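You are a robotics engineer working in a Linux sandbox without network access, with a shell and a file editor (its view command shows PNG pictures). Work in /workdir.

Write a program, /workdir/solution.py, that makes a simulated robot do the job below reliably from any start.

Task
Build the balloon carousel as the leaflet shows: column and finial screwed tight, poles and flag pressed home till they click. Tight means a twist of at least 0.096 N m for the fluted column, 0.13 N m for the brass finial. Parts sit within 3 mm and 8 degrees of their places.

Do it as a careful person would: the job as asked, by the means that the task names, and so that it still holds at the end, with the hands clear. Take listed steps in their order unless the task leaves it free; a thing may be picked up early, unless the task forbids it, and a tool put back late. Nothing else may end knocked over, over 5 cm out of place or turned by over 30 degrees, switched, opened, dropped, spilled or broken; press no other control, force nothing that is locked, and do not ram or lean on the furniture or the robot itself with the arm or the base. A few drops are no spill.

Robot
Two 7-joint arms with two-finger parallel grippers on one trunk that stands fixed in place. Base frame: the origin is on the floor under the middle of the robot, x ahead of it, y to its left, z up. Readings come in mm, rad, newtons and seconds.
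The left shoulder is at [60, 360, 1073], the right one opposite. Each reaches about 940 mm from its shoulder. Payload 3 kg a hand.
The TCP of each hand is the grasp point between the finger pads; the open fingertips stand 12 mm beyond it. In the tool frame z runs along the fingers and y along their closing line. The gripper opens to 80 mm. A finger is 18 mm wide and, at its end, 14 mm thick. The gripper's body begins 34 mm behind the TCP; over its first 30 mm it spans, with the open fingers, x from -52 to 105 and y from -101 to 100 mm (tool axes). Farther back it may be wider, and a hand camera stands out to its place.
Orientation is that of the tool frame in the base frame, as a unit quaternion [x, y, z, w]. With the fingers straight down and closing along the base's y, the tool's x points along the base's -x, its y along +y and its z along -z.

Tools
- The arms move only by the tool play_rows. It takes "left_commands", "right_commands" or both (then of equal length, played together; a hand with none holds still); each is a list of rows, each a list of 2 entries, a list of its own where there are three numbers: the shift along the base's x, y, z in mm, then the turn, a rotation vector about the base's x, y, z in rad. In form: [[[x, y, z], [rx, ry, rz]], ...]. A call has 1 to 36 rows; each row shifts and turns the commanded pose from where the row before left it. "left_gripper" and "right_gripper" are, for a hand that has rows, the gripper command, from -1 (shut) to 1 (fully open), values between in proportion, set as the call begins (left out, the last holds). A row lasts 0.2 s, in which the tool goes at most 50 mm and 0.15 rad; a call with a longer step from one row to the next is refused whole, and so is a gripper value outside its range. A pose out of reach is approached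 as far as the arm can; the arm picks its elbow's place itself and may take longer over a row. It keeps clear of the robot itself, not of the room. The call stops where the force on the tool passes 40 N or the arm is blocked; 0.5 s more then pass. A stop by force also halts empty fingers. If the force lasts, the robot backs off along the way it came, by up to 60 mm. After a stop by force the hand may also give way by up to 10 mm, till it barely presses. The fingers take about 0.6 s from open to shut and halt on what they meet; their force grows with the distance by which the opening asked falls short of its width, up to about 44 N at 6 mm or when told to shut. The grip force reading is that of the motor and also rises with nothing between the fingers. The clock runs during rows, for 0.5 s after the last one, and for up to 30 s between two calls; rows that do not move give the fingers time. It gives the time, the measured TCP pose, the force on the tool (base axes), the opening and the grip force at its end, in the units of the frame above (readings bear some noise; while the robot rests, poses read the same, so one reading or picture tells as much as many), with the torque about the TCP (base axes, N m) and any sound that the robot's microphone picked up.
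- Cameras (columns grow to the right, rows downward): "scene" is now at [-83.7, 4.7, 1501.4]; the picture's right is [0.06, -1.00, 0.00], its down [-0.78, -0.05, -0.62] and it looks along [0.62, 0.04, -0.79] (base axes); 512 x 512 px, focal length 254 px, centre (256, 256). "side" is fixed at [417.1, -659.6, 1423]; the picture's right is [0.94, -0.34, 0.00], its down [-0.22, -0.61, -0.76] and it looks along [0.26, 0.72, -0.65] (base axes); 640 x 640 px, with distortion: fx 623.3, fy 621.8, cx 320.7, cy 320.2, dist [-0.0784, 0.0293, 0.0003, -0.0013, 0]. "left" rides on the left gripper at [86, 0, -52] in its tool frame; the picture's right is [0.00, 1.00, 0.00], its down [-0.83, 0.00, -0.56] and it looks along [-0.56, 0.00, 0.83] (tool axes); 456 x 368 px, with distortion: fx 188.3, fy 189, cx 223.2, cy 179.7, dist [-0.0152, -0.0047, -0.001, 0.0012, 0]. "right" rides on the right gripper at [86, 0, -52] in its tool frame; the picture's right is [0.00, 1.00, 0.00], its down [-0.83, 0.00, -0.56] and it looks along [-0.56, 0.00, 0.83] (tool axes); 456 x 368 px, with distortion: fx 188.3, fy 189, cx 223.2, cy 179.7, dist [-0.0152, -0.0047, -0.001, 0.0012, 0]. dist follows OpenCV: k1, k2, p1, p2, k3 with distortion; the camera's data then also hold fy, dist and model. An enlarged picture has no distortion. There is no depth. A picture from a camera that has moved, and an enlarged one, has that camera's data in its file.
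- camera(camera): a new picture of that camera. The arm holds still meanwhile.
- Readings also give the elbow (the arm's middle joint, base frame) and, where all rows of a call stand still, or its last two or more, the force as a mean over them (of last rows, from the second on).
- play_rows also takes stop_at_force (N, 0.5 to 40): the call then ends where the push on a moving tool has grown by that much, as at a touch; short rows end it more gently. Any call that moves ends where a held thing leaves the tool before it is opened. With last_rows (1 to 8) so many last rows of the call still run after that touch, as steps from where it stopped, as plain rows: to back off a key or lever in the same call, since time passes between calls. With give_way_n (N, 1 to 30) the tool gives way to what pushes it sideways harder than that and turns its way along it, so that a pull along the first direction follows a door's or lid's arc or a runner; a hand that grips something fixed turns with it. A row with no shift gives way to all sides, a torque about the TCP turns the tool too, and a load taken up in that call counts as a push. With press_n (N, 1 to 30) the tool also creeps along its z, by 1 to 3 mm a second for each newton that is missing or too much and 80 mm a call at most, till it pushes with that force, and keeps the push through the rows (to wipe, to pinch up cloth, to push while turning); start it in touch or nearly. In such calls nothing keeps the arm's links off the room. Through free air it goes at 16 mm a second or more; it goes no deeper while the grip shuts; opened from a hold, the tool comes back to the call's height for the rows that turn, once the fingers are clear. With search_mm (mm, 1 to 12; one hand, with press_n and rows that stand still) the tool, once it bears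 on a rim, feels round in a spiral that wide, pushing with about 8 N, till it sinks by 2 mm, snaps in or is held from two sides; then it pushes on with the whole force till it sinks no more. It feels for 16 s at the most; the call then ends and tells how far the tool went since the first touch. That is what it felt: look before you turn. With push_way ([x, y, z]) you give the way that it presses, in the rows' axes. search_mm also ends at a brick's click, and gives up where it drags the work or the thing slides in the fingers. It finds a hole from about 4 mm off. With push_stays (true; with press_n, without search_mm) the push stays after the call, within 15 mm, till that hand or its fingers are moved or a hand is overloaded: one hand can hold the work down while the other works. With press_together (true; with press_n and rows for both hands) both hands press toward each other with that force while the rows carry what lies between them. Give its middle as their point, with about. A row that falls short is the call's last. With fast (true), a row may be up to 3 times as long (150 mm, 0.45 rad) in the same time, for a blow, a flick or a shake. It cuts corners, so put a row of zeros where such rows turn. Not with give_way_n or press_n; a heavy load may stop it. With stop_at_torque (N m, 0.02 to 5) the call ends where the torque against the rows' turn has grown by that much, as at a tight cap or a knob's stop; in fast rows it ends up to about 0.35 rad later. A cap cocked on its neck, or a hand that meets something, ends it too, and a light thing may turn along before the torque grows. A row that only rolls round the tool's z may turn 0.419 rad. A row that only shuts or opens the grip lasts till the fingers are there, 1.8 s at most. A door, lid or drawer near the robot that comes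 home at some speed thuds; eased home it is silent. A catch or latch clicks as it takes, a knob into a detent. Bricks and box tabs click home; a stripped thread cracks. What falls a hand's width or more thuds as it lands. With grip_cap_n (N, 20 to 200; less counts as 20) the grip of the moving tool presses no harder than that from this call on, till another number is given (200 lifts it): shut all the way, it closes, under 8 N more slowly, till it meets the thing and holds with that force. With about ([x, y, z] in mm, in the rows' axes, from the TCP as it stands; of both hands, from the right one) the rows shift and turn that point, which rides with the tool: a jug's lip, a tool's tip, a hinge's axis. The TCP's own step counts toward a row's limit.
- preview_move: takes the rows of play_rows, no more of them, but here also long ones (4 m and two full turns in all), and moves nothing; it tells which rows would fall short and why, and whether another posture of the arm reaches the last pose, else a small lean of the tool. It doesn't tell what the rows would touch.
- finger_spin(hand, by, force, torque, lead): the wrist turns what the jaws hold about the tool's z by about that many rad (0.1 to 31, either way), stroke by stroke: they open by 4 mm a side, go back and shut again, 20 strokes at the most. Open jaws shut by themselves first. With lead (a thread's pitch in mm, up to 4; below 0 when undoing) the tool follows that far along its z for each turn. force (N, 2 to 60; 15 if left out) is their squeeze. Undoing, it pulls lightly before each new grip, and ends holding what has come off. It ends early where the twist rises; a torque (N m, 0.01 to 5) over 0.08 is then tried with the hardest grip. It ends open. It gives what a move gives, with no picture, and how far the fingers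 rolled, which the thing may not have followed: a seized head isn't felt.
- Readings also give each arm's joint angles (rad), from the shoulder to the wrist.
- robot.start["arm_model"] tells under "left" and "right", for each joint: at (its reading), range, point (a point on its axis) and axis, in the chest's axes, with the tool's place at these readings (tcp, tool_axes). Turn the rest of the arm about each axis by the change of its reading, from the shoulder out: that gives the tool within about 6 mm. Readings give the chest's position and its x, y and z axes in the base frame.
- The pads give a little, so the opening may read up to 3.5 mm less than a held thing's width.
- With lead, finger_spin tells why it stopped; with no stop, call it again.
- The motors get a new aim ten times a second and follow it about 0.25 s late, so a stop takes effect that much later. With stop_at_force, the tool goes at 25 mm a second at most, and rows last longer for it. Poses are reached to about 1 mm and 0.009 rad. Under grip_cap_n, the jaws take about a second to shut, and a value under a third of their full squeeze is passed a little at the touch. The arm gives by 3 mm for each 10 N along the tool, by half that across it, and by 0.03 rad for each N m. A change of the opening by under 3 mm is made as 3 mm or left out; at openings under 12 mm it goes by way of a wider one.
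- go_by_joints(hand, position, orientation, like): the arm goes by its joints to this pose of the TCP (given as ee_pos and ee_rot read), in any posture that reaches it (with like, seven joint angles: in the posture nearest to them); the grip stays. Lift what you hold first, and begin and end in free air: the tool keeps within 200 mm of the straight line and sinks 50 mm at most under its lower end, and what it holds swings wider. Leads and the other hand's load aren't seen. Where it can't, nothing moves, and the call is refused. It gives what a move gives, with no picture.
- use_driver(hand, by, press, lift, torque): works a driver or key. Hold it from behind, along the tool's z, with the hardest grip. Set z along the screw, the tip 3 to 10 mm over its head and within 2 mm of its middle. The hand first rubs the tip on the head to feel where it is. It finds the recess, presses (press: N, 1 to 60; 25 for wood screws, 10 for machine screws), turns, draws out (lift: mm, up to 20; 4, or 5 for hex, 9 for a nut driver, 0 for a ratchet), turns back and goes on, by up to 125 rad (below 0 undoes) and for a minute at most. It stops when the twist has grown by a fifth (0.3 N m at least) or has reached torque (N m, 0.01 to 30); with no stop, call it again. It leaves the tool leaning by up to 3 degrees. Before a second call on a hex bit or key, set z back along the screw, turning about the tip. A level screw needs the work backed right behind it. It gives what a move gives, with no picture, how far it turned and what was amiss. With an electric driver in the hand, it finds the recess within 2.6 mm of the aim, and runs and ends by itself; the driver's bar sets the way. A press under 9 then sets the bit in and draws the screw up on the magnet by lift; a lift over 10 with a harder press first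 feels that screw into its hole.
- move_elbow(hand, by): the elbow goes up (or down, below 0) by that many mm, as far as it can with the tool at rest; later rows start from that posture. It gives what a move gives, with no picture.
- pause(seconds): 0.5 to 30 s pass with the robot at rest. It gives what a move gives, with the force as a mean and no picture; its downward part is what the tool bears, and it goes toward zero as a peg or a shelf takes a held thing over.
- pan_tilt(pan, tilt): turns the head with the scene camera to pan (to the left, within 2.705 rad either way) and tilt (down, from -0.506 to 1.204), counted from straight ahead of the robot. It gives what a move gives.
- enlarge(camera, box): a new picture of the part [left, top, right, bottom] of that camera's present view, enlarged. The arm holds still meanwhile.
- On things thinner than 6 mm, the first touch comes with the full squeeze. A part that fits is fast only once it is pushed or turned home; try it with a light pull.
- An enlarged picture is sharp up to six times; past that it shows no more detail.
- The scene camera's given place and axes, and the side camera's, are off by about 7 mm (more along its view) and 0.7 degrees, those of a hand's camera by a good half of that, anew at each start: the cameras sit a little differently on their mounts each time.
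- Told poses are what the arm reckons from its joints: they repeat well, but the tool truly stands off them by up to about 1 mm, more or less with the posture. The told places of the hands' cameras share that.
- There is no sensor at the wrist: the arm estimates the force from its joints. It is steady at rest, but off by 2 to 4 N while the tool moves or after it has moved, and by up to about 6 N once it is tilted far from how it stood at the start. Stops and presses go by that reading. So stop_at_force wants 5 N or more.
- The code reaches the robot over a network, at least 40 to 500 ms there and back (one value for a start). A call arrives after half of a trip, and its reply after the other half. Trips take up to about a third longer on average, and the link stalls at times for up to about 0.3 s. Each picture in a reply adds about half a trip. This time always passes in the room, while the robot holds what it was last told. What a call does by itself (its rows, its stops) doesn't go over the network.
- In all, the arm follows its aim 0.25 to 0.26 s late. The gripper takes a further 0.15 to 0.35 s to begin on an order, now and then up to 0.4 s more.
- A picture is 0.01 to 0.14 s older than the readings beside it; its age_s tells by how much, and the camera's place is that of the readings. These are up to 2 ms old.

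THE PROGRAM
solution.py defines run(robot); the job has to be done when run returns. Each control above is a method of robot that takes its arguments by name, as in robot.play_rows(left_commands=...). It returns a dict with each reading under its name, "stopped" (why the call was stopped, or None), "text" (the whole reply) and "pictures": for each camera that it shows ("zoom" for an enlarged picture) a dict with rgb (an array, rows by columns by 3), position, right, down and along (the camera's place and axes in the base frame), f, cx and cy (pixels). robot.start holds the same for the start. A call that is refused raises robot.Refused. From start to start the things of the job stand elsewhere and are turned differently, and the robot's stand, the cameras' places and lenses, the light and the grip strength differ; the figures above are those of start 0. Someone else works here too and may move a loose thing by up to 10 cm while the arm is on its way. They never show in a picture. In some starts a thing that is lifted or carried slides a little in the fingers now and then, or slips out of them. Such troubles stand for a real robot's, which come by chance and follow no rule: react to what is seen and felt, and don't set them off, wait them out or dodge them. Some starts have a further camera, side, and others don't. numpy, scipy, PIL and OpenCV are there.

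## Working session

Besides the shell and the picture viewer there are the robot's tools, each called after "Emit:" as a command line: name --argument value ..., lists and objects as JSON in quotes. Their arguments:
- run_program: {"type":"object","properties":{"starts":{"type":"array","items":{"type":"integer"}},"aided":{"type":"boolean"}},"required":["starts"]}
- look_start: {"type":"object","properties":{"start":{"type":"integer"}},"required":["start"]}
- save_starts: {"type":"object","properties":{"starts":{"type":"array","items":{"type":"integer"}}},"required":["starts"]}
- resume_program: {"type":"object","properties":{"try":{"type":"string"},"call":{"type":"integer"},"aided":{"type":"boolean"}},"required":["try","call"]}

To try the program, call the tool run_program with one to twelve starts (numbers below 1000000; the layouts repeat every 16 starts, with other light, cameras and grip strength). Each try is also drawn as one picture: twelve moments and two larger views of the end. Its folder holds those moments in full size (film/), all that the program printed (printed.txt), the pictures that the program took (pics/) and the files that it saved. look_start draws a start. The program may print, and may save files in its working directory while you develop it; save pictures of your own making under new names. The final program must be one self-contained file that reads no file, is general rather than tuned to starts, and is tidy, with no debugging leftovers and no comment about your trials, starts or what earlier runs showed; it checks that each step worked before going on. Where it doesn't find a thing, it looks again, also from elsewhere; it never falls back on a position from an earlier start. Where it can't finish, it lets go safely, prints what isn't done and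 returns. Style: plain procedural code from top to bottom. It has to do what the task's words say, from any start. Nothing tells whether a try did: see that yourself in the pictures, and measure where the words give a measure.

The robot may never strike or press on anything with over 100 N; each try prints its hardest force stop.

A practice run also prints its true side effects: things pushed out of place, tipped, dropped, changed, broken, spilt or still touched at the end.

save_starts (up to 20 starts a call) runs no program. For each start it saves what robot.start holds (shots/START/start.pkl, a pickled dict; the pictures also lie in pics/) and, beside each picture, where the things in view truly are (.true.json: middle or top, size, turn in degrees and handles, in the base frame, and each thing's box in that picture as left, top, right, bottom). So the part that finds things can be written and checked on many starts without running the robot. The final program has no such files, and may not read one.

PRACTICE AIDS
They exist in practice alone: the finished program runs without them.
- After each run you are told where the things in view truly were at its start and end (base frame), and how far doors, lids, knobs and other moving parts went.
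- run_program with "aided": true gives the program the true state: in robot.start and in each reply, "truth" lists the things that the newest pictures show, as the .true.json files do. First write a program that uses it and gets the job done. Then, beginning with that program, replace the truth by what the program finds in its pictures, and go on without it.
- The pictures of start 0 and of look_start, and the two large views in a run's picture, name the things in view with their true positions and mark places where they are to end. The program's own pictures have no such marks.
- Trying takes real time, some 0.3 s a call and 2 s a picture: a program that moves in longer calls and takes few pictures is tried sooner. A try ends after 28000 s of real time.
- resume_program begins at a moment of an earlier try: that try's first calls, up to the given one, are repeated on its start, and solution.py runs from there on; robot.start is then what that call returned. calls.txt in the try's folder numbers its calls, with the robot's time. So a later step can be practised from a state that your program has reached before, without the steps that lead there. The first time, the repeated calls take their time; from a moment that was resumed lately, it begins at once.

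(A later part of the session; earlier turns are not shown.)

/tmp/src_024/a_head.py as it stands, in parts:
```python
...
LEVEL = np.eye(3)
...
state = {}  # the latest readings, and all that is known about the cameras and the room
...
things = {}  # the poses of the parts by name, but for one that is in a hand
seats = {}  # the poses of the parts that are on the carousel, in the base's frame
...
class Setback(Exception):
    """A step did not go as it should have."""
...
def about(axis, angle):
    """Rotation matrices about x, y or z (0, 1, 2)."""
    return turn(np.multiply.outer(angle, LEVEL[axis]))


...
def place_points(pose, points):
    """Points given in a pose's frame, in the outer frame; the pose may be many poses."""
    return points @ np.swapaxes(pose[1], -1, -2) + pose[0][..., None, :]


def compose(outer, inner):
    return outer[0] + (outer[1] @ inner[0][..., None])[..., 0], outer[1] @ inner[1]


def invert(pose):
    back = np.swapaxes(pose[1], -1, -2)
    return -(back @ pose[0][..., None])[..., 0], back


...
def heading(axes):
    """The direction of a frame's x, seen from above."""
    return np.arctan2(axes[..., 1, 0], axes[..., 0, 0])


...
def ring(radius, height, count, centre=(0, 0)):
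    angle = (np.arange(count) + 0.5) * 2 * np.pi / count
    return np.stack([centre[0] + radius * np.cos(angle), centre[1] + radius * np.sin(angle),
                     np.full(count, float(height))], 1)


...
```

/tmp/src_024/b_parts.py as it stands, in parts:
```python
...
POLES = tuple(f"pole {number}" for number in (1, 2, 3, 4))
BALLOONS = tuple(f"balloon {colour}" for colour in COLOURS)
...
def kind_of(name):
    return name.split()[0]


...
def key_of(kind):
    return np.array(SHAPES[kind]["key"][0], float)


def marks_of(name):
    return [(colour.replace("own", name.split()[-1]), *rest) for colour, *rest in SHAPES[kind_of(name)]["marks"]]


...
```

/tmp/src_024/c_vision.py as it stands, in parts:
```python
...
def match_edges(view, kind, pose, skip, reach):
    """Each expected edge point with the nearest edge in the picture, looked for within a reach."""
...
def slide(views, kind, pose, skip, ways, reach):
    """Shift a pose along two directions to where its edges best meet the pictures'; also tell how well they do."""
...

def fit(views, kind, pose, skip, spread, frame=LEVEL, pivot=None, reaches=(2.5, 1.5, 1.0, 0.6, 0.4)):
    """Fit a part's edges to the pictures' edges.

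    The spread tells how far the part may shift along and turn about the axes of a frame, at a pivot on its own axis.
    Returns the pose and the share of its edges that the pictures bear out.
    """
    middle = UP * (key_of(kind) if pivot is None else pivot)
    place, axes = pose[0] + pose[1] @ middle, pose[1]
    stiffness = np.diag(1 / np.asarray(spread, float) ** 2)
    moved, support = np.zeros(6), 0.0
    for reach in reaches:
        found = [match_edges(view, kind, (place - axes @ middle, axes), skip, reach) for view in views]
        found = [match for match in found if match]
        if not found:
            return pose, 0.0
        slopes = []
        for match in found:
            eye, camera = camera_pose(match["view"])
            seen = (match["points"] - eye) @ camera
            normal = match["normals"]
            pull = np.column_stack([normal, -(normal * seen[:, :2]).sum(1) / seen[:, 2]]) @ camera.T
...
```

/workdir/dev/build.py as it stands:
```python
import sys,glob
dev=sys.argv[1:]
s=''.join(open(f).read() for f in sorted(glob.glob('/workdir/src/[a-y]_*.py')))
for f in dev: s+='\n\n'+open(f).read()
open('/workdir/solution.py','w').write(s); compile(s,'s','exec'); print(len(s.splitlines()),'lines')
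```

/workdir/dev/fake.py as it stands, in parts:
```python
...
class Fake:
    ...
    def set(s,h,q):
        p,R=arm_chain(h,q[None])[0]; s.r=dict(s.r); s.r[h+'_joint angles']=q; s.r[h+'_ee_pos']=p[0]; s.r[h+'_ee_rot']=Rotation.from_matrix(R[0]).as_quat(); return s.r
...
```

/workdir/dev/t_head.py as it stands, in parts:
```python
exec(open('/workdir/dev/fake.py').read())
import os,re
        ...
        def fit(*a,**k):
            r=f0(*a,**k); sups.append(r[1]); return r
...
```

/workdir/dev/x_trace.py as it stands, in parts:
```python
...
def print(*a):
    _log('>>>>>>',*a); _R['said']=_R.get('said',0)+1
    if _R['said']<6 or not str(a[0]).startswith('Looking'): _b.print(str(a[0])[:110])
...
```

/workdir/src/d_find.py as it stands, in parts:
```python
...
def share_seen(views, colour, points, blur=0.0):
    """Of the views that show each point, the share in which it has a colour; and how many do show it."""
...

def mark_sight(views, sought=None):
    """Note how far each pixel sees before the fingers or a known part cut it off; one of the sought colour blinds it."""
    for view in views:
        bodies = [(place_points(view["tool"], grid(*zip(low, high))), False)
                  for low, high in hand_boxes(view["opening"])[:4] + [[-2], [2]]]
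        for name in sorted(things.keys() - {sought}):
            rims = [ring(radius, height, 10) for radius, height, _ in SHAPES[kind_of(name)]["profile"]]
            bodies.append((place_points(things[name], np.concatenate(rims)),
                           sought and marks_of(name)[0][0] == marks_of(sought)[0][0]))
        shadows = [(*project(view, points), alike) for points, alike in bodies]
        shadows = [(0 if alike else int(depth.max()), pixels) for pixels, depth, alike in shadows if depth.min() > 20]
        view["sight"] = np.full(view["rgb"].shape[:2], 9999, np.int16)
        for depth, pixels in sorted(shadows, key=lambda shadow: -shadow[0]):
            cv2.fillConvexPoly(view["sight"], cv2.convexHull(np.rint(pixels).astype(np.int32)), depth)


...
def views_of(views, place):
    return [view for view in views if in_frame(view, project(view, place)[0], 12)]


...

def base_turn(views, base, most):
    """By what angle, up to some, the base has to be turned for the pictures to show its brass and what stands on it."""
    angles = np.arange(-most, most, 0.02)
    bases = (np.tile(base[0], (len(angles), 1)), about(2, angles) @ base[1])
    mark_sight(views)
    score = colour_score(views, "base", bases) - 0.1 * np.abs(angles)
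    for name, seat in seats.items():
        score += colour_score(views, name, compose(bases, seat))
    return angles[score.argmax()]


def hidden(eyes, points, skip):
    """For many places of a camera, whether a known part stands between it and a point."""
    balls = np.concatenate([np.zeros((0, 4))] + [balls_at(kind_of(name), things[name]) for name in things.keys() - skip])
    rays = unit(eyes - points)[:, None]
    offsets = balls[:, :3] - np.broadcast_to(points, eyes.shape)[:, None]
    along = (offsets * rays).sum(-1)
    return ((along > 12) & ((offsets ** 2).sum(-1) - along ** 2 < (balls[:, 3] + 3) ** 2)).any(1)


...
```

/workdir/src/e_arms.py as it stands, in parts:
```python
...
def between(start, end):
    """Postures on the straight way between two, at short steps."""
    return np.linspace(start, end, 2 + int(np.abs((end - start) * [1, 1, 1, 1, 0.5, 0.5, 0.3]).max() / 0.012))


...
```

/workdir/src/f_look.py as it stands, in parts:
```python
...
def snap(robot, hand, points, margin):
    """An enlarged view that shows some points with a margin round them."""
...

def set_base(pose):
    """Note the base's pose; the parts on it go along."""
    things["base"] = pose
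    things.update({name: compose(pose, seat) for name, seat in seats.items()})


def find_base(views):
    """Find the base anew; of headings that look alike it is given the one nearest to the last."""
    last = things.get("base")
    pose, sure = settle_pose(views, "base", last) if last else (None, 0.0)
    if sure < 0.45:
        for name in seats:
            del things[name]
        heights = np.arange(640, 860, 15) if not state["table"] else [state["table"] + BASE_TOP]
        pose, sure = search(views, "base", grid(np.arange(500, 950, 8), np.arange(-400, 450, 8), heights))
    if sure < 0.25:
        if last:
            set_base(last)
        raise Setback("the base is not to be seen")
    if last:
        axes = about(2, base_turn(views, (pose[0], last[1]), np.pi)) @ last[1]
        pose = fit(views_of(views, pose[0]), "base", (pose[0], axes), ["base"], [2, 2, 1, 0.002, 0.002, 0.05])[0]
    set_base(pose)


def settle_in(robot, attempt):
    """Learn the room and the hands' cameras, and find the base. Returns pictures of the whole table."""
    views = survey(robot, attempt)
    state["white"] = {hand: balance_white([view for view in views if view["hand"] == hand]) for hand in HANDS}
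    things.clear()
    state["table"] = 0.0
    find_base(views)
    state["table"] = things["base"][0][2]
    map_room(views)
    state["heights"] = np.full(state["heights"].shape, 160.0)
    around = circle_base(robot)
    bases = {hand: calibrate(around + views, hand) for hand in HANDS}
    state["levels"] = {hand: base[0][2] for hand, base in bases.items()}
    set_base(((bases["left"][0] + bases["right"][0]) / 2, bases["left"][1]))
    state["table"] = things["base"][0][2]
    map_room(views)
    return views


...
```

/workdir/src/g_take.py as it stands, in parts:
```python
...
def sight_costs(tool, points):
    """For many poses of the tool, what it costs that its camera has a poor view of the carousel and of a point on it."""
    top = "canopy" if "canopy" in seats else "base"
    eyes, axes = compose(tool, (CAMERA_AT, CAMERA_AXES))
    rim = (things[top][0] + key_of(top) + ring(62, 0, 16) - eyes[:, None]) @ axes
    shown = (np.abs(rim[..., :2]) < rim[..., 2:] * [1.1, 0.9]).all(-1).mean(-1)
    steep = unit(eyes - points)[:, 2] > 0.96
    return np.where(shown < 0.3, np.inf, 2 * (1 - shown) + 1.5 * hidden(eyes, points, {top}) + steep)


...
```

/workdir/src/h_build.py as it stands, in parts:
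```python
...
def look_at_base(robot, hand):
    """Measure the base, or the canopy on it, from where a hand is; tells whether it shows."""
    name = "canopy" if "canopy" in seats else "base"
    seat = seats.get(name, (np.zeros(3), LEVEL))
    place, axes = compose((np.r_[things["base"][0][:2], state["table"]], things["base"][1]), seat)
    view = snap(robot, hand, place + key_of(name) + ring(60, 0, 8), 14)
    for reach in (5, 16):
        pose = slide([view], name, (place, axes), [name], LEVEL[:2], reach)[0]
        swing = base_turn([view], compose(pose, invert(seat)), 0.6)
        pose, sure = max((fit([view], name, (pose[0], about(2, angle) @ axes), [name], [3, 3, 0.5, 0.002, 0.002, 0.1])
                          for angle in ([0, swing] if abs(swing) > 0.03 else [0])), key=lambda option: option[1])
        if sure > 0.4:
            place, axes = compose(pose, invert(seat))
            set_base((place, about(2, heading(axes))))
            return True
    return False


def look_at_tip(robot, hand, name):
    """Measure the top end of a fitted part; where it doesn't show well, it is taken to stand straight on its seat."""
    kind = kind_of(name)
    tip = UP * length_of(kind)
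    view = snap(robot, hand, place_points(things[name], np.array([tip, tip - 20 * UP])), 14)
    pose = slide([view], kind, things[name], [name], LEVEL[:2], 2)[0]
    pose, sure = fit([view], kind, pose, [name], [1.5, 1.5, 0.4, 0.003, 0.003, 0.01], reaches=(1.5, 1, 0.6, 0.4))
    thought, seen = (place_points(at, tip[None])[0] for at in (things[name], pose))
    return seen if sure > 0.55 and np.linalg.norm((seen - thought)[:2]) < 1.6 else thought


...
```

```bash
cd /workdir && cat > /tmp/e4.py <<'EOF'
import sys; sys.path.insert(0,'/workdir/dev'); from ed import Ed
with Ed('src/c_vision.py') as e:
    e.rep('''def fit(views, kind, pose, skip, spread, frame=LEVEL, pivot=None, reaches=(2.5, 1.5, 1.0, 0.6, 0.4)):
    """Fit a part's edges to the pictures' edges.
''','''def fit(views, kind, pose, skip, spread, frame=LEVEL, pivot=None, reaches=(2.5, 1.5, 1.0, 0.6, 0.4), riders=()):
    """Fit a part's edges, and those of any parts that ride on it, to the pictures' edges.
''')
    e.rep('''        found = [match_edges(view, kind, (place - axes @ middle, axes), skip, reach) for view in views]
''','''        now = (place - axes @ middle, axes)
        bodies = [(kind, now, skip)] + [(kind_of(name), compose(now, seat), [name]) for name, seat in riders]
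        found = [match_edges(view, *body, reach) for view in views for body in bodies]
''')
with Ed('src/d_find.py') as e:
    e.rep('def mark_sight(views, sought=None):','def mark_sight(views, sought=None, skip=()):')
    e.rep('sorted(things.keys() - {sought})','sorted(things.keys() - {sought, *skip})')
    e.between('def base_turn','def hidden','''def set_base(pose):
    """Note the base's pose; the parts on it go along."""
    things["base"] = pose
    things.update({name: compose(pose, seat) for name, seat in seats.items()})


def top_piece():
    """The widest part that shows from above, the base or the canopy on it, and its seat."""
    return ("canopy", seats["canopy"]) if "canopy" in seats else ("base", (np.zeros(3), LEVEL))


def base_turn(views, most):
    """By what angle, up to some, the base has to be turned for the pictures to show the carousel's colours."""
    angles = np.arange(-most, most, 0.02)
    bases = (np.tile(things["base"][0], (len(angles), 1)), about(2, angles) @ things["base"][1])
    mark_sight(views, skip=seats.keys() & {*POLES, *BALLOONS})
    score = -0.1 * np.abs(angles)
    for name, seat in [("base", (np.zeros(3), LEVEL)), *seats.items()]:
        for colour, points, _ in marks_of(name):
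            score += share_seen(views, colour, place_points(compose(bases, seat), points), 1.0)[0].mean(-1)
    return angles[score.argmax()]


def fit_carousel(views, place, most):
    """The base's pose near a place, turned from its last by up to some angle, and how well the pictures bear it out."""
    (name, seat), last = top_piece(), things["base"]
    riders = [(pole, seats[pole]) for pole in POLES if pole in seats and name == "base"]
    set_base((place, last[1]))
    swing, fits = base_turn(views, most), []
    for angle in [0, swing] if abs(swing) > 0.03 else [0]:
        set_base((place, about(2, angle) @ last[1]))
        pose, sure = fit(views, name, things[name], [name], [3, 3, 0.5, 0.002, 0.002, 0.1], riders=riders)
        found, axes = compose(pose, invert(seat))
        fits.append(((found, about(2, heading(axes))), sure))
    set_base(last)
    return max(fits, key=lambda option: option[1])


''')
with Ed('src/f_look.py') as e:
    e.between('def set_base','def find_base','')
    e.between('''    if sure < 0.25:
        if last:''','def settle_in','''    if last:
        set_base(last)
    if sure < 0.25:
        raise Setback("the base is not to be seen")
    set_base(fit_carousel(views_of(views, pose[0]), pose[0], np.pi)[0] if last else pose)


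''')
with Ed('src/g_take.py') as e:
    e.rep('''    top = "canopy" if "canopy" in seats else "base"
''','''    top = top_piece()[0]
''')
with Ed('src/h_build.py') as e:
    e.between('''    name = "canopy" if "canopy" in seats else "base"''','def look_at_tip','''    name, seat = top_piece()
    pose = compose((np.r_[things["base"][0][:2], state["table"]], things["base"][1]), seat)
    view = snap(robot, hand, pose[0] + key_of(name) + ring(60, 0, 8), 14)
    for reach in (5, 16):
        place = compose(slide([view], name, pose, [name], LEVEL[:2], reach)[0], invert(seat))[0]
        base, sure = fit_carousel([view], place, 0.6)
        if sure > 0.42:
            set_base(base)
            return True
    return False


''')
EOF
python3 /tmp/e4.py; (python3 dev/t_head.py 48 50 51 52 53 > /tmp/h1.txt 2>&1 &) ; python3 dev/t_head.py 54 55 57 58 59 > /tmp/h2.txt 2>&1; sleep 25; cat /tmp/h1.txt /tmp/h2.txt | grep -v "column\|pole [12]"
```

```text
48 181 pole 3 right -0.1/0.0(0.74,0.74) -0.1/0.0(0.74,0.46) -0.1/0.0(0.75,0.41) -0.1/0.0(0.75,0.39) -0.1/0.0(0.74,0.07) 0.3
48 211 pole 4 right -0.0/0.0(0.78,0.78) -0.0/0.0(0.78,0.42) -0.0/0.0(0.79,0.41) -0.0/0.0(0.78,0.29) -0.0/0.0(0.78,0.06) 0.3
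48 271 balloon red right 0.0/0.0(0.79,0.79) 0.0/0.0(0.79,0.40) 0.0/0.0(0.79,0.31) 0.0/0.0(0.79,0.26) 0.0/0.0(0.79,0.05) 0.4
48 296 balloon blue right 0.0/0.1(0.77,0.77) 0.0/0.1(0.77,0.34) -0.0/0.1(0.77,0.32) -0.0/0.1(0.77,0.24) -0.0/0.1(0.77,0.05) 0.4
50 179 pole 3 right -0.1/0.0(0.88,0.88) -0.1/0.0(0.87,0.46) -0.1/0.0(0.88,0.42) -0.1/0.0(0.87,0.42) -0.2/0.0(0.87,0.06) 0.3
50 209 pole 4 right -0.3/0.6(0.79,0.79) -0.2/0.6(0.79,0.39) -0.2/0.6(0.79,0.37) -0.3/0.6(0.79,0.25) -0.3/0.6(0.79,0.08) 0.4
50 241 balloon red left 0.0/0.1(0.77,0.77) 0.0/0.2(0.78,0.40) 0.1/0.1(0.77,0.24) 0.5/0.1(0.69,0.24) 0.1/0.1(0.78,0.06) 0.4
50 269 balloon blue right 0.0/0.1(0.83,0.83) -0.0/0.1(0.83,0.32) -0.0/0.1(0.82,0.30) -0.0/0.1(0.83,0.21) -0.0/0.1(0.82,0.06) 0.4
50 297 balloon yellow left 0.3/0.1(0.80,0.80) 0.3/0.1(0.80,0.44) 0.3/0.1(0.80,0.36) 0.3/0.1(0.80,0.24) 0.3/0.1(0.80,0.11) 0.4
50 327 balloon green right -0.0/0.1(0.81,0.81) -0.0/0.1(0.80,0.32) -0.0/0.1(0.80,0.34) -0.0/0.1(0.80,0.24) -0.0/0.1(0.79,0.16) 0.4
50 353 canopy right 0.0/0.0(0.80,0.80) 0.0/0.0(0.79,0.63) 0.1/0.0(0.79,0.60) 0.1/0.0(0.79,0.55) 0.0/0.0(0.79,0.13) 0.5
50 398 finial left 0.0/0.0(0.75,0.75) 0.0/0.0(0.75,0.64) 0.0/0.0(0.75,0.62) 0.0/0.0(0.75,0.60) 0.1/0.0(0.74,0.10) 0.4
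50 484 flag left 0.1/0.0(0.73,0.73) 0.0/0.0(0.73,0.63) 0.1/0.0(0.72,0.60) 0.1/0.0(0.73,0.59) 0.0/0.0(0.73,0.11) 0.4
51 196 pole 3 right -0.0/0.0(0.83,0.83) -0.0/0.0(0.83,0.52) -0.0/0.0(0.83,0.44) -0.0/0.0(0.82,0.41) -0.0/0.0(0.83,0.08) 0.3
51 221 pole 4 left -0.1/0.0(0.80,0.80) -0.1/0.0(0.80,0.44) -0.1/0.0(0.80,0.32) -0.1/0.0(0.80,0.30) -0.1/0.0(0.81,0.08) 0.4
51 265 balloon red right -0.1/0.0(0.82,0.82) -0.1/0.0(0.82,0.38) -0.1/0.0(0.82,0.31) -0.1/0.0(0.82,0.25) -0.1/0.0(0.82,0.06) 0.4
51 288 balloon blue right -0.0/0.0(0.79,0.79) -0.1/0.1(0.79,0.37) -0.1/0.1(0.79,0.31) -0.1/0.1(0.79,0.25) -0.0/0.0(0.79,0.08) 0.5
51 317 balloon yellow right 0.2/0.1(0.80,0.80) 0.1/0.1(0.80,0.72) 0.1/0.1(0.80,0.23) 0.2/0.1(0.80,0.25) 0.2/0.0(0.80,0.11) 0.5
51 343 balloon green right -0.0/0.5(0.81,0.81) 0.1/0.6(0.81,0.40) 0.1/0.6(0.80,0.32) 0.1/0.6(0.81,0.31) 0.0/0.6(0.81,0.12) 0.5
51 374 canopy right -0.9/0.7(0.81,0.81) -0.9/0.7(0.81,0.29) -0.9/0.7(0.81,0.28) FAIL 25.8/4.0(0.32,0.16) -1.0/0.7(0.80,0.24) 0.4
51 397 finial left -0.0/0.0(0.77,0.77) -0.0/0.0(0.77,0.66) -0.0/0.0(0.77,0.64) -0.0/0.0(0.77,0.62) -0.0/0.0(0.77,0.12) 0.4
51 475 flag left 0.0/0.0(0.76,0.76) 0.0/0.0(0.76,0.67) 0.0/0.0(0.75,0.62) 0.0/0.0(0.75,0.62) 0.0/0.0(0.76,0.12) 0.5
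52 202 pole 3 right 0.0/0.0(0.82,0.82) 0.0/0.0(0.82,0.49) 0.0/0.0(0.82,0.42) 0.0/0.0(0.82,0.37) 0.0/0.0(0.82,0.09) 0.3
52 225 pole 4 right -0.0/0.1(0.76,0.76) -0.0/0.1(0.76,0.36) -0.0/0.1(0.76,0.31) -0.0/0.1(0.76,0.25) -0.0/0.1(0.76,0.08) 0.4
52 252 balloon red left 0.2/0.0(0.77,0.77) 0.2/0.0(0.77,0.43) 0.2/0.1(0.77,0.26) 0.2/0.0(0.76,0.23) 0.2/0.0(0.76,0.09) 0.5
52 280 balloon blue right 0.1/0.1(0.80,0.80) 0.2/0.1(0.81,0.36) 0.2/0.1(0.81,0.27) 0.2/0.1(0.81,0.24) 0.2/0.1(0.81,0.09) 0.6
52 301 balloon yellow right -0.2/0.0(0.82,0.80) -0.3/0.0(0.80,0.43) -1.5/0.0(0.59,0.42) -1.5/0.0(0.59,0.34) -1.6/0.0(0.58,0.09) 0.5
52 386 balloon green right -0.1/0.1(0.79,0.78) -0.1/0.1(0.78,0.34) -0.1/0.1(0.79,0.32) -0.1/0.1(0.79,0.22) -0.1/0.1(0.78,0.10) 0.5
52 413 canopy right -0.0/0.1(0.78,0.78) -0.0/0.1(0.78,0.30) -0.0/0.1(0.78,0.29) -0.0/0.1(0.78,0.21) -0.0/0.1(0.77,0.14) 0.5
52 441 finial left -0.0/0.0(0.72,0.72) -0.0/0.0(0.72,0.63) -0.0/0.0(0.72,0.61) -0.0/0.0(0.72,0.59) 0.0/0.0(0.72,0.09) 0.4
52 521 flag left 0.0/0.0(0.69,0.69) 0.0/0.0(0.69,0.59) 0.0/0.0(0.69,0.55) -0.0/0.0(0.69,0.57) 0.0/0.0(0.69,0.14) 0.5
53 441 pole 3 right 0.0/0.0(0.75,0.75) 0.0/0.0(0.75,0.48) 0.0/0.0(0.75,0.40) 0.0/0.0(0.75,0.36) 0.0/0.0(0.75,0.09) 0.3
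53 481 pole 4 right 0.0/0.2(0.79,0.79) 0.0/0.2(0.79,0.47) 0.0/0.2(0.79,0.32) 0.0/0.2(0.79,0.39) 0.0/0.2(0.79,0.08) 0.4
54 180 pole 3 right 0.1/0.0(0.79,0.79) 0.1/0.0(0.79,0.48) 0.1/0.0(0.78,0.41) 0.1/0.0(0.79,0.41) 0.1/0.0(0.78,0.09) 0.3
54 214 pole 4 right 0.0/0.1(0.78,0.78) 0.0/0.1(0.78,0.37) 0.0/0.1(0.78,0.37) 0.0/0.1(0.78,0.25) 0.0/0.1(0.78,0.05) 0.3
55 180 pole 3 right -0.1/0.0(0.83,0.83) -0.1/0.0(0.83,0.47) -0.1/0.0(0.83,0.44) -0.1/0.0(0.83,0.39) -0.1/0.0(0.83,0.08) 0.2
55 210 pole 4 right 0.1/0.2(0.77,0.76) 0.1/0.2(0.76,0.38) 0.1/0.2(0.76,0.39) 0.1/0.2(0.76,0.25) 0.1/0.2(0.76,0.07) 0.4
55 288 balloon red right 0.2/0.1(0.72,0.72) 0.2/0.1(0.72,0.37) 0.2/0.1(0.72,0.28) 0.2/0.1(0.72,0.30) 0.2/0.1(0.72,0.10) 0.4
55 316 balloon blue right -0.3/0.1(0.73,0.73) -0.3/0.1(0.72,0.35) -0.3/0.1(0.72,0.22) -0.3/0.1(0.72,0.21) -0.3/0.1(0.72,0.07) 0.5
55 342 balloon yellow right -0.1/0.1(0.75,0.75) -0.1/0.1(0.75,0.36) -0.1/0.1(0.75,0.25) -0.1/0.1(0.75,0.25) -0.1/0.1(0.75,0.07) 0.4
55 371 balloon green left 0.1/0.0(0.81,0.81) 0.2/0.0(0.81,0.39) 0.2/0.0(0.81,0.33) 0.2/0.0(0.81,0.30) 0.1/0.0(0.81,0.10) 0.4
55 404 canopy right -0.2/0.0(0.81,0.81) -0.2/0.0(0.81,0.43) -0.2/0.0(0.80,0.28) -0.2/0.0(0.81,0.32) -0.2/0.0(0.81,0.13) 0.5
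55 476 finial right 0.0/0.1(0.73,0.73) 0.0/0.1(0.73,0.61) 0.0/0.1(0.74,0.60) 0.0/0.1(0.74,0.58) 0.0/0.1(0.73,0.10) 0.4
55 565 flag left -0.0/0.0(0.76,0.76) -0.1/0.0(0.76,0.66) 0.0/0.0(0.76,0.63) -0.0/0.0(0.76,0.64) -0.0/0.0(0.76,0.10) 0.4
57 206 pole 3 right 0.2/0.1(0.81,0.81) 0.2/0.1(0.81,0.48) 0.2/0.1(0.81,0.43) 0.2/0.1(0.81,0.38) 0.2/0.1(0.81,0.08) 0.3
57 236 pole 4 right 0.1/0.0(0.79,0.79) 0.1/0.0(0.79,0.39) 0.1/0.0(0.79,0.44) 0.1/0.0(0.79,0.30) 0.1/0.0(0.79,0.07) 0.4
57 268 balloon red right 0.1/0.1(0.80,0.80) 0.1/0.1(0.80,0.35) 0.1/0.1(0.80,0.26) 0.1/0.1(0.80,0.24) 0.1/0.1(0.80,0.10) 0.4
57 294 balloon blue right 0.0/0.0(0.78,0.78) -0.0/0.0(0.78,0.59) 0.0/0.0(0.78,0.49) 0.0/0.0(0.78,0.46) -0.0/0.0(0.77,0.13) 0.5
57 321 balloon yellow right 0.0/0.2(0.73,0.73) -0.0/0.2(0.73,0.28) -0.0/0.2(0.73,0.28) -0.0/0.2(0.73,0.22) -0.0/0.2(0.72,0.06) 0.4
57 346 balloon green right 0.1/0.2(0.82,0.82) 0.1/0.1(0.82,0.38) 0.1/0.1(0.81,0.35) 0.1/0.1(0.82,0.28) 0.1/0.1(0.82,0.12) 0.5
57 374 canopy right -0.4/0.0(0.81,0.81) -0.4/0.1(0.80,0.38) -0.4/0.0(0.80,0.41) -0.4/0.0(0.81,0.25) -0.4/0.0(0.80,0.17) 0.5
57 406 finial left -0.0/0.0(0.78,0.78) 0.0/0.0(0.79,0.67) 0.0/0.0(0.78,0.63) -0.0/0.0(0.79,0.62) -0.0/0.0(0.78,0.13) 0.4
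57 643 flag left 0.0/0.0(0.80,0.80) 0.0/0.0(0.80,0.70) 0.0/0.0(0.80,0.65) 0.0/0.0(0.80,0.66) 0.0/0.0(0.80,0.11) 0.5
58 208 pole 3 right 0.1/0.0(0.86,0.86) 0.1/0.0(0.86,0.50) 0.1/0.0(0.86,0.45) 0.1/0.0(0.86,0.44) 0.1/0.0(0.86,0.09) 0.3
58 234 pole 4 right 0.1/0.1(0.81,0.81) 0.1/0.1(0.80,0.40) 0.1/0.1(0.80,0.33) 0.1/0.1(0.80,0.28) 0.1/0.1(0.80,0.05) 0.4
58 264 balloon red left 0.2/0.0(0.82,0.81) 0.2/0.0(0.81,0.40) 0.2/0.0(0.81,0.29) 0.2/0.0(0.81,0.24) 0.2/0.0(0.81,0.08) 0.5
58 296 balloon blue right -0.1/0.1(0.80,0.80) -0.1/0.1(0.81,0.43) -0.0/0.1(0.80,0.28) -0.0/0.1(0.80,0.25) -0.0/0.1(0.80,0.08) 0.5
58 320 balloon yellow right -0.1/0.1(0.78,0.78) -0.1/0.1(0.78,0.50) -0.2/0.2(0.77,0.40) -0.1/0.2(0.77,0.25) -0.2/0.2(0.77,0.05) 0.5
58 355 balloon green right 0.1/0.1(0.82,0.80) 0.1/0.1(0.80,0.43) 0.1/0.1(0.81,0.30) 0.1/0.1(0.79,0.24) 0.1/0.1(0.80,0.07) 0.5
58 382 canopy right -0.2/0.5(0.79,0.78) -0.2/0.5(0.77,0.33) -0.2/0.5(0.76,0.36) -0.2/0.5(0.77,0.24) -0.2/0.3(0.77,0.14) 0.5
58 401 finial right -0.0/0.8(0.71,0.71) -0.0/0.8(0.71,0.62) -0.0/0.8(0.70,0.58) -0.0/0.8(0.71,0.57) -0.0/0.8(0.71,0.09) 0.5
59 184 pole 3 right -0.2/0.0(0.85,0.85) -0.2/0.0(0.85,0.52) -0.2/0.0(0.85,0.41) -0.2/0.0(0.86,0.41) -0.2/0.0(0.86,0.07) 0.3
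59 214 pole 4 right 0.1/0.1(0.84,0.84) 0.1/0.1(0.84,0.45) 0.1/0.1(0.84,0.34) 0.1/0.1(0.84,0.28) 0.1/0.1(0.84,0.06) 0.4
59 244 balloon red right -0.1/0.1(0.81,0.81) -0.1/0.1(0.81,0.38) -0.1/0.1(0.81,0.31) -0.1/0.1(0.82,0.25) -0.1/0.1(0.81,0.11) 0.5
```

```bash
cd /workdir && cat > dev/lint.py <<'EOF'
import ast,builtins,sys,symtable,glob
src=''.join(open(f).read() for f in sorted(glob.glob('/workdir/src/[a-y]_*.py')))
top=symtable.symtable(src,'s','exec'); defined={s.get_name() for s in top.get_symbols() if s.is_assigned() or s.is_imported() or s.is_namespace()}
used=set()
def walk(t):
    for s in t.get_symbols():
        if s.is_global() and s.is_referenced():
            used.add(s.get_name())
            if s.get_name() not in defined and not hasattr(builtins,s.get_name()): print('undefined',s.get_name(),'in',t.get_name())
        if t.get_type()=='function' and s.is_local() and not s.is_referenced() and not s.get_name().startswith(('_','.')) and not any(s.get_name() in [x.get_name() for x in c.get_symbols()] for c in t.get_children()): print('unused local',s.get_name(),'in',t.get_name())
        if t.get_type()=='function' and s.is_local() and s.get_name() in defined: print('shadows',s.get_name(),'in',t.get_name())
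    for c in t.get_children(): walk(c)
walk(top); print('unused',defined-used-{'run'})
for n,l in enumerate(src.splitlines(),1):
    if len(l)>120: print('long',n,len(l))
EOF
python3 dev/lint.py; python3 dev/t_plan.py 32 33 2>&1 | tail -20
```

```text
shadows kind in length_of
shadows kind in radius_of
shadows kind in key_of
shadows kind in radius_at
shadows _ in radius_at
shadows kind in lowest
shadows _ in lowest
shadows kind in make_balls
shadows r in make_balls
shadows x in make_balls
shadows kind in balls_at
unused local image in gradients
unused local grain in gradients
shadows kind in outline
shadows x in outline
shadows y in outline
shadows r in outline
shadows x in add_circle
shadows y in add_circle
shadows r in add_circle
shadows lower in shows
shadows kind in behind_solid
shadows kind in visible
shadows kind in seen_edges
shadows kind in match_edges
unused local spots in match_edges
shadows at in match_edges
shadows kind in slide
shadows _ in slide
shadows kind in fit
unused local bodies in fit
unused local key in fit
shadows _ in mark_sight
shadows _ in map_room
shadows kind in drop_of
shadows other in drop_of
shadows kind in attitudes
shadows kind in guesses
shadows _ in guesses
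unused local place in views_of
shadows kind in settle_pose
shadows _ in settle_pose
shadows _ in base_turn
shadows _ in solve_joints
shadows _ in route
shadows lift in route
unused local middle in survey
unused local middle in scan
unused local around in settle_in
shadows kind in grasps
shadows _ in steer
shadows kind in locate
shadows _ in pick_up
shadows kind in fit_load
shadows _ in genexpr
unused local skip in free_spots
shadows kind in spare_goals
shadows kind in seat_goals
shadows _ in seat_goals
shadows kind in look_at_tip
shadows at in genexpr
shadows kind in gauge
shadows kind in put_on
shadows _ in put_on
unused local axes in clear_the_way
unused local ways in clear_the_way
shadows kind in clear_the_way
shadows _ in come_down_on
shadows _ in run_down
shadows _ in press_home
shadows kind in fit_part
unused {'make_balls', '_'}
long 557 121
long 635 124
long 808 121
long 896 121
long 1122 121
long 1217 121
long 1369 121
long 1586 124
long 1819 121
long 1836 123
long 1871 121
32 base [712.44 -11.56 718.83]
    balloon blue right [ 895. -147.  719.] cost 5.9 slant 34 h 28.0 t 0.5
    finial NO PLAN [833.25 -14.11 718.4 ]
    flag left [790. 384. 728.] cost 9.3 slant 91 h 2.0 t 0.3
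33 base [807.48  81.94 719.69]
  base [807.48  81.94 719.69] -> [707.48  -8.06 719.69] ('left', np.float64(4.7))
    balloon red right [862. -83. 721.] cost 6.1 slant -34 h 28.0 t 1.9
    finial right [688. 103. 720.] cost 3.4 slant -11 h 0.0 t 0.7
    flag left [867. 265. 732.] cost 8.1 slant 85 h 2.0 t 0.3
```

```bash
cd /workdir && python3 dev/build.py dev/x_trace.py && cp -r src /tmp/src_027
```

```text
2128 lines
```

Emit:
run_program --starts '[60,61,62,63,64,65,66,67]' --aided true

```text
start 60: the program ran to its end; ended at 1122 s after 616 calls; force stops 1, the hardest at 40 N; side effects: none; picture: runs/027_start60/film.png
truly, at the start (base frame, mm): carousel base middle [774.0, 94.0, 747.0], turned 61.0 degrees; little balloon middle [737.0, -281.0, 745.0], turned -122.0 degrees; little balloon middle [536.0, 128.0, 745.0], turned -23.0 degrees; little balloon middle [877.0, -226.0, 745.0], turned -54.0 degrees; little balloon middle [868.0, -163.0, 745.0], turned -112.0 degrees; striped canopy middle [638.0, 369.0, 739.0], turned 166.0 degrees; fluted column middle [790.0, 261.0, 803.0], turned -93.0 degrees; brass pole middle [615.0, -68.0, 788.0], turned -100.0 degrees; brass pole middle [674.0, -79.0, 788.0], turned -100.0 degrees; brass pole middle [733.0, -90.0, 788.0], turned -100.0 degrees; brass pole middle [792.0, -100.0, 788.0], turned -100.0 degrees; brass finial middle [851.0, 317.0, 734.0], turned -170.0 degrees; little flag middle [764.0, 444.0, 726.0], turned 37.0 degrees; carousel parts board middle [698.0, -116.0, 738.0], turned -100.0 degrees; peg board middle [793.0, 316.0, 732.0], turned -93.0 degrees; hat band middle [795.0, -380.0, 726.0], turned -90.0 degrees
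truly, at the end (base frame, mm): carousel base middle [681.0, 47.0, 747.0], turned 55.0 degrees; little balloon middle [726.0, 56.0, 805.0], turned -105.0 degrees; little balloon middle [689.0, 2.0, 805.0], turned -117.0 degrees; little balloon middle [673.0, 92.0, 805.0], turned -128.0 degrees; little balloon middle [637.0, 39.0, 805.0], turned -132.0 degrees; striped canopy middle [681.0, 48.0, 873.0], turned 146.0 degrees; fluted column middle [681.0, 47.0, 832.0], turned -122.0 degrees; brass pole middle [690.0, 2.0, 812.0], turned -127.0 degrees; brass pole middle [727.0, 55.0, 812.0], turned -90.0 degrees; brass pole middle [673.0, 92.0, 812.0], turned -50.0 degrees; brass pole middle [636.0, 39.0, 812.0], turned 3.0 degrees; brass finial middle [681.0, 47.0, 906.0], turned 157.0 degrees; little flag middle [676.0, 51.0, 931.0], turned 149.0 degrees
Looking again: the fingers missed the balloon green.
The carousel is built.
real 1390 cpu 77

start 61: the program ran to its end; ended at 1035 s after 558 calls; force stops 0; side effects: none; picture: runs/027_start61/film.png
truly, at the start (base frame, mm): carousel base middle [711.0, 89.0, 747.0], turned 54.0 degrees; little balloon middle [537.0, 54.0, 745.0], turned 89.0 degrees; little balloon middle [775.0, -153.0, 763.0], turned -118.0 degrees; little balloon middle [653.0, -194.0, 745.0], turned 84.0 degrees; little balloon middle [821.0, -220.0, 745.0], turned -7.0 degrees; striped canopy middle [622.0, 418.0, 739.0], turned -50.0 degrees; fluted column middle [813.0, 329.0, 803.0], turned -72.0 degrees; brass pole middle [584.0, -92.0, 788.0], turned -81.0 degrees; brass pole middle [643.0, -83.0, 788.0], turned -81.0 degrees; brass pole middle [702.0, -73.0, 788.0], turned -81.0 degrees; brass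 pole middle [761.0, -63.0, 788.0], turned -81.0 degrees; brass finial middle [568.0, 261.0, 734.0], turned 21.0 degrees; little flag middle [668.0, 254.0, 726.0], turned -54.0 degrees; carousel parts board middle [678.0, -109.0, 738.0], turned -81.0 degrees; straw hat brim middle [650.0, -380.0, 729.0], turned -78.0 degrees; hat band middle [795.0, -330.0, 726.0], turned -90.0 degrees
truly, at the end (base frame, mm): carousel base middle [667.0, 60.0, 747.0], turned 42.0 degrees; little balloon middle [713.0, 58.0, 805.0], turned 105.0 degrees; little balloon middle [665.0, 15.0, 805.0], turned 172.0 degrees; little balloon middle [670.0, 106.0, 805.0], turned -136.0 degrees; little balloon middle [621.0, 63.0, 805.0], turned 117.0 degrees; striped canopy middle [666.0, 61.0, 873.0], turned -47.0 degrees; fluted column middle [667.0, 60.0, 832.0], turned -102.0 degrees; brass pole middle [665.0, 14.0, 812.0], turned -111.0 degrees; brass pole middle [669.0, 106.0, 812.0], turned -39.0 degrees; brass pole middle [713.0, 58.0, 812.0], turned -88.0 degrees; brass pole middle [621.0, 63.0, 812.0], turned 40.0 degrees; brass finial middle [667.0, 60.0, 906.0], turned -36.0 degrees; little flag middle [667.0, 67.0, 931.0], turned 94.0 degrees
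The carousel is built.
real 1399 cpu 145

start 62: the program ran to its end; ended at 1065 s after 688 calls; force stops 0; side effects: none; picture: runs/027_start62/film.png
truly, at the start (base frame, mm): carousel base middle [660.0, 58.0, 747.0], turned -24.0 degrees; little balloon middle [571.0, -63.0, 745.0], turned 177.0 degrees; little balloon middle [554.0, -225.0, 745.0], turned -167.0 degrees; little balloon middle [653.0, -246.0, 745.0], turned -143.0 degrees; little balloon middle [828.0, 118.0, 745.0], turned 43.0 degrees; striped canopy middle [654.0, 367.0, 739.0], turned -57.0 degrees; fluted column middle [822.0, 273.0, 803.0], turned -89.0 degrees; brass pole middle [647.0, -122.0, 788.0], turned -88.0 degrees; brass pole middle [707.0, -119.0, 788.0], turned -88.0 degrees; brass pole middle [767.0, -116.0, 788.0], turned -88.0 degrees; brass pole middle [826.0, -114.0, 788.0], turned -88.0 degrees; brass finial middle [831.0, 426.0, 734.0], turned -57.0 degrees; little flag middle [625.0, 191.0, 725.0], turned -159.0 degrees; carousel parts board middle [738.0, -150.0, 738.0], turned -88.0 degrees; peg board middle [822.0, 328.0, 732.0], turned -89.0 degrees; straw hat brim middle [650.0, -430.0, 729.0], turned -78.0 degrees
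truly, at the end (base frame, mm): carousel base middle [661.0, 61.0, 747.0], turned -37.0 degrees; little balloon middle [706.0, 67.0, 805.0], turned -160.0 degrees; little balloon middle [668.0, 15.0, 805.0], turned -70.0 degrees; little balloon middle [655.0, 107.0, 805.0], turned -69.0 degrees; little balloon middle [615.0, 54.0, 805.0], turned 124.0 degrees; striped canopy middle [661.0, 61.0, 873.0], turned -128.0 degrees; fluted column middle [661.0, 61.0, 832.0], turned -92.0 degrees; brass pole middle [667.0, 16.0, 812.0], turned -112.0 degrees; brass pole middle [706.0, 68.0, 812.0], turned -89.0 degrees; brass pole middle [654.0, 107.0, 812.0], turned -31.0 degrees; brass pole middle [615.0, 55.0, 812.0], turned 29.0 degrees; brass finial middle [661.0, 61.0, 906.0], turned -120.0 degrees; little flag middle [656.0, 66.0, 931.0], turned 139.0 degrees
Looking again: the base is not where it was.
The carousel is built.
real 1434 cpu 84

start 63: the program ran to its end; ended at 1107 s after 539 calls; force stops 0; side effects: none; picture: runs/027_start63/film.png
truly, at the start (base frame, mm): carousel base middle [737.0, 60.0, 747.0], turned -91.0 degrees; little balloon middle [723.0, -244.0, 763.0], turned 107.0 degrees; little balloon middle [601.0, 53.0, 745.0], turned -98.0 degrees; little balloon middle [561.0, -50.0, 745.0], turned -59.0 degrees; little balloon middle [769.0, -64.0, 745.0], turned -40.0 degrees; striped canopy middle [605.0, 323.0, 739.0], turned -35.0 degrees; fluted column middle [759.0, 248.0, 803.0], turned -96.0 degrees; brass pole middle [655.0, -173.0, 788.0], turned -81.0 degrees; brass pole middle [714.0, -164.0, 788.0], turned -81.0 degrees; brass pole middle [773.0, -155.0, 788.0], turned -81.0 degrees; brass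 pole middle [833.0, -145.0, 788.0], turned -81.0 degrees; brass finial middle [779.0, 200.0, 734.0], turned 153.0 degrees; little flag middle [544.0, 184.0, 726.0], turned -164.0 degrees; carousel parts board middle [749.0, -191.0, 738.0], turned -81.0 degrees; peg board middle [765.0, 303.0, 732.0], turned -96.0 degrees; hat band middle [795.0, -430.0, 726.0], turned -90.0 degrees
truly, at the end (base frame, mm): carousel base middle [698.0, 8.0, 747.0], turned -100.0 degrees; little balloon middle [661.0, -19.0, 805.0], turned 135.0 degrees; little balloon middle [671.0, 45.0, 805.0], turned 16.0 degrees; little balloon middle [726.0, -29.0, 805.0], turned 178.0 degrees; little balloon middle [736.0, 35.0, 805.0], turned -18.0 degrees; striped canopy middle [698.0, 7.0, 873.0], turned -100.0 degrees; fluted column middle [698.0, 8.0, 832.0], turned -122.0 degrees; brass pole middle [672.0, 45.0, 812.0], turned 66.0 degrees; brass pole middle [736.0, 34.0, 812.0], turned -92.0 degrees; brass pole middle [725.0, -30.0, 812.0], turned -113.0 degrees; brass pole middle [661.0, -19.0, 812.0], turned 25.0 degrees; brass finial middle [698.0, 8.0, 906.0], turned -7.0 degrees; little flag middle [703.0, 3.0, 931.0], turned -48.0 degrees
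The carousel is built.
real 1377 cpu 60

start 64: the program ran to its end; ended at 1163 s after 790 calls; force stops 0; side effects: none; picture: runs/027_start64/film.png
truly, at the start (base frame, mm): carousel base middle [713.0, -12.0, 747.0], turned -6.0 degrees; little balloon middle [729.0, -295.0, 745.0], turned -24.0 degrees; little balloon middle [895.0, -148.0, 745.0], turned 0.0 degrees; little balloon middle [621.0, -124.0, 745.0], turned 26.0 degrees; little balloon middle [665.0, -334.0, 745.0], turned 12.0 degrees; striped canopy middle [676.0, 195.0, 739.0], turned 123.0 degrees; fluted column middle [853.0, 217.0, 803.0], turned -90.0 degrees; brass pole middle [665.0, -178.0, 788.0], turned -90.0 degrees; brass pole middle [725.0, -178.0, 788.0], turned -90.0 degrees; brass pole middle [785.0, -178.0, 788.0], turned -90.0 degrees; brass pole middle [845.0, -178.0, 788.0], turned -90.0 degrees; brass finial middle [834.0, -14.0, 734.0], turned 165.0 degrees; little flag middle [810.0, 392.0, 726.0], turned 93.0 degrees; carousel parts board middle [755.0, -210.0, 738.0], turned -90.0 degrees; straw hat brim middle [700.0, -480.0, 729.0], turned -78.0 degrees; hat band middle [845.0, -430.0, 726.0], turned -90.0 degrees
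truly, at the end (base frame, mm): carousel base middle [712.0, -12.0, 747.0], turned -10.0 degrees; little balloon middle [739.0, -50.0, 805.0], turned -27.0 degrees; little balloon middle [675.0, -38.0, 805.0], turned -6.0 degrees; little balloon middle [750.0, 15.0, 805.0], turned 25.0 degrees; little balloon middle [686.0, 26.0, 805.0], turned -16.0 degrees; striped canopy middle [712.0, -12.0, 873.0], turned 80.0 degrees; fluted column middle [712.0, -12.0, 832.0], turned -109.0 degrees; brass pole middle [686.0, 26.0, 812.0], turned -30.0 degrees; brass pole middle [750.0, 14.0, 812.0], turned -44.0 degrees; brass pole middle [675.0, -38.0, 812.0], turned 6.0 degrees; brass pole middle [739.0, -50.0, 812.0], turned -139.0 degrees; brass finial middle [834.0, -14.0, 734.0], turned 165.0 degrees; little flag middle [810.0, 392.0, 726.0], turned 93.0 degrees
Looking again: stopped in row 5 (right hand): the held thing left the tool; the commanded pose is now the meas
Looking again: there is no way to take the finial.
Looking again: there is no way to take the finial.
Looking again: there is no way to take the finial.
Looking again: there is no way to take the finial.
Not done: finial, flag
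real 1453 cpu 144

start 65: the program ran to its end; ended at 1173 s after 778 calls; force stops 0; side effects: none; picture: runs/027_start65/film.png
truly, at the start (base frame, mm): carousel base middle [808.0, 82.0, 747.0], turned -2.0 degrees; little balloon middle [863.0, -84.0, 745.0], turned -3.0 degrees; little balloon middle [537.0, -3.0, 745.0], turned 125.0 degrees; little balloon middle [636.0, -94.0, 745.0], turned -64.0 degrees; little balloon middle [837.0, -305.0, 745.0], turned 149.0 degrees; striped canopy middle [687.0, 260.0, 739.0], turned 2.0 degrees; fluted column middle [800.0, 215.0, 803.0], turned -90.0 degrees; brass pole middle [620.0, -163.0, 788.0], turned -90.0 degrees; brass pole middle [680.0, -163.0, 788.0], turned -90.0 degrees; brass pole middle [740.0, -162.0, 788.0], turned -90.0 degrees; brass pole middle [800.0, -162.0, 788.0], turned -90.0 degrees; brass finial middle [689.0, 103.0, 734.0], turned -54.0 degrees; little flag middle [849.0, 270.0, 726.0], turned -120.0 degrees; carousel parts board middle [710.0, -194.0, 738.0], turned -90.0 degrees; straw hat brim middle [650.0, -480.0, 729.0], turned -78.0 degrees; hat band middle [795.0, -430.0, 726.0], turned -90.0 degrees
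truly, at the end (base frame, mm): carousel base middle [707.0, -10.0, 747.0], turned 7.0 degrees; little balloon middle [671.0, 18.0, 805.0], turned 38.0 degrees; little balloon middle [735.0, 26.0, 805.0], turned 24.0 degrees; little balloon middle [678.0, -47.0, 805.0], turned 72.0 degrees; little balloon middle [743.0, -39.0, 805.0], turned -53.0 degrees; striped canopy middle [706.0, -10.0, 873.0], turned 7.0 degrees; fluted column middle [707.0, -10.0, 832.0], turned -113.0 degrees; brass pole middle [679.0, -47.0, 812.0], turned -18.0 degrees; brass pole middle [743.0, -39.0, 812.0], turned -115.0 degrees; brass pole middle [735.0, 26.0, 812.0], turned -53.0 degrees; brass pole middle [671.0, 18.0, 812.0], turned 17.0 degrees; brass finial middle [707.0, -10.0, 906.0], turned -100.0 degrees; little flag middle [708.0, -17.0, 931.0], turned -80.0 degrees
Looking again: the canopy does not go in.
Looking again: the canopy does not go in.
The carousel is built.
real 1584 cpu 85

start 66: the program ran to its end; ended at 1146 s after 695 calls; force stops 0; side effects: none; picture: runs/027_start66/film.png
truly, at the start (base frame, mm): carousel base middle [678.0, 9.0, 747.0], turned 118.0 degrees; little balloon middle [815.0, -121.0, 745.0], turned 113.0 degrees; little balloon middle [536.0, -207.0, 745.0], turned 134.0 degrees; little balloon middle [679.0, -248.0, 763.0], turned 145.0 degrees; little balloon middle [844.0, -50.0, 745.0], turned 89.0 degrees; striped canopy middle [656.0, 197.0, 739.0], turned 65.0 degrees; fluted column middle [824.0, 231.0, 803.0], turned -83.0 degrees; brass pole middle [623.0, -196.0, 788.0], turned -90.0 degrees; brass pole middle [683.0, -196.0, 788.0], turned -90.0 degrees; brass pole middle [743.0, -196.0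, 788.0], turned -90.0 degrees; brass pole middle [803.0, -197.0, 788.0], turned -90.0 degrees; brass finial middle [793.0, 425.0, 734.0], turned 109.0 degrees; little flag middle [717.0, 398.0, 726.0], turned -82.0 degrees; carousel parts board middle [712.0, -228.0, 738.0], turned -90.0 degrees; peg board middle [817.0, 286.0, 732.0], turned -83.0 degrees
truly, at the end (base frame, mm): carousel base middle [679.0, 10.0, 747.0], turned 111.0 degrees; little balloon middle [637.0, 29.0, 805.0], turned 96.0 degrees; little balloon middle [698.0, 52.0, 805.0], turned -103.0 degrees; little balloon middle [661.0, -32.0, 805.0], turned -25.0 degrees; little balloon middle [721.0, -9.0, 805.0], turned 117.0 degrees; striped canopy middle [680.0, 10.0, 873.0], turned 21.0 degrees; fluted column middle [679.0, 10.0, 832.0], turned -108.0 degrees; brass pole middle [637.0, 29.0, 812.0], turned 51.0 degrees; brass pole middle [698.0, 52.0, 812.0], turned -67.0 degrees; brass pole middle [721.0, -8.0, 812.0], turned -100.0 degrees; brass pole middle [661.0, -32.0, 812.0], turned 4.0 degrees; brass finial middle [679.0, 10.0, 906.0], turned 44.0 degrees; little flag middle [677.0, 4.0, 931.0], turned -111.0 degrees
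Looking again: the flag does not go in.
The carousel is built.
real 1572 cpu 77

start 67: the program ran to its end; ended at 1324 s after 811 calls; force stops 0; side effects: none; picture: runs/027_start67/film.png
truly, at the start (base frame, mm): carousel base middle [750.0, 111.0, 747.0], turned 179.0 degrees; little balloon middle [624.0, -252.0, 745.0], turned 59.0 degrees; little balloon middle [713.0, -77.0, 745.0], turned -9.0 degrees; little balloon middle [758.0, -21.0, 745.0], turned 64.0 degrees; little balloon middle [861.0, -41.0, 745.0], turned 84.0 degrees; striped canopy middle [635.0, 350.0, 739.0], turned -131.0 degrees; fluted column middle [794.0, 279.0, 803.0], turned -79.0 degrees; brass pole middle [615.0, -128.0, 788.0], turned -90.0 degrees; brass pole middle [675.0, -128.0, 788.0], turned -90.0 degrees; brass pole middle [735.0, -128.0, 788.0], turned -90.0 degrees; brass pole middle [795.0, -128.0, 788.0], turned -90.0 degrees; brass finial middle [859.0, 237.0, 734.0], turned -145.0 degrees; little flag middle [849.0, 319.0, 725.0], turned -118.0 degrees; carousel parts board middle [705.0, -160.0, 738.0], turned -90.0 degrees; hat band middle [795.0, -380.0, 726.0], turned -90.0 degrees; straw hat brim middle [650.0, -430.0, 729.0], turned -78.0 degrees
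truly, at the end (base frame, mm): carousel base middle [609.0, 144.0, 747.0], turned 169.0 degrees; little balloon middle [570.0, 118.0, 805.0], turned 104.0 degrees; little balloon middle [584.0, 182.0, 805.0], turned 82.0 degrees; little balloon middle [635.0, 105.0, 805.0], turned -67.0 degrees; little balloon middle [647.0, 169.0, 805.0], turned 92.0 degrees; striped canopy middle [608.0, 143.0, 873.0], turned 168.0 degrees; fluted column middle [609.0, 144.0, 832.0], turned -160.0 degrees; brass pole middle [571.0, 118.0, 812.0], turned 21.0 degrees; brass pole middle [635.0, 105.0, 812.0], turned -95.0 degrees; brass pole middle [647.0, 169.0, 812.0], turned -63.0 degrees; brass pole middle [584.0, 182.0, 812.0], turned -10.0 degrees; brass finial middle [609.0, 144.0, 906.0], turned -178.0 degrees; little flag middle [608.0, 137.0, 931.0], turned -99.0 degrees
Looking again: the base is not where it was.
Looking again: the fingers met something over the flag.
Looking again: the fingers met something over the flag.
Looking again: the fingers met something over the flag.
Looking again: the fingers met something over the flag.
The carousel is built.
real 1653 cpu 130
```

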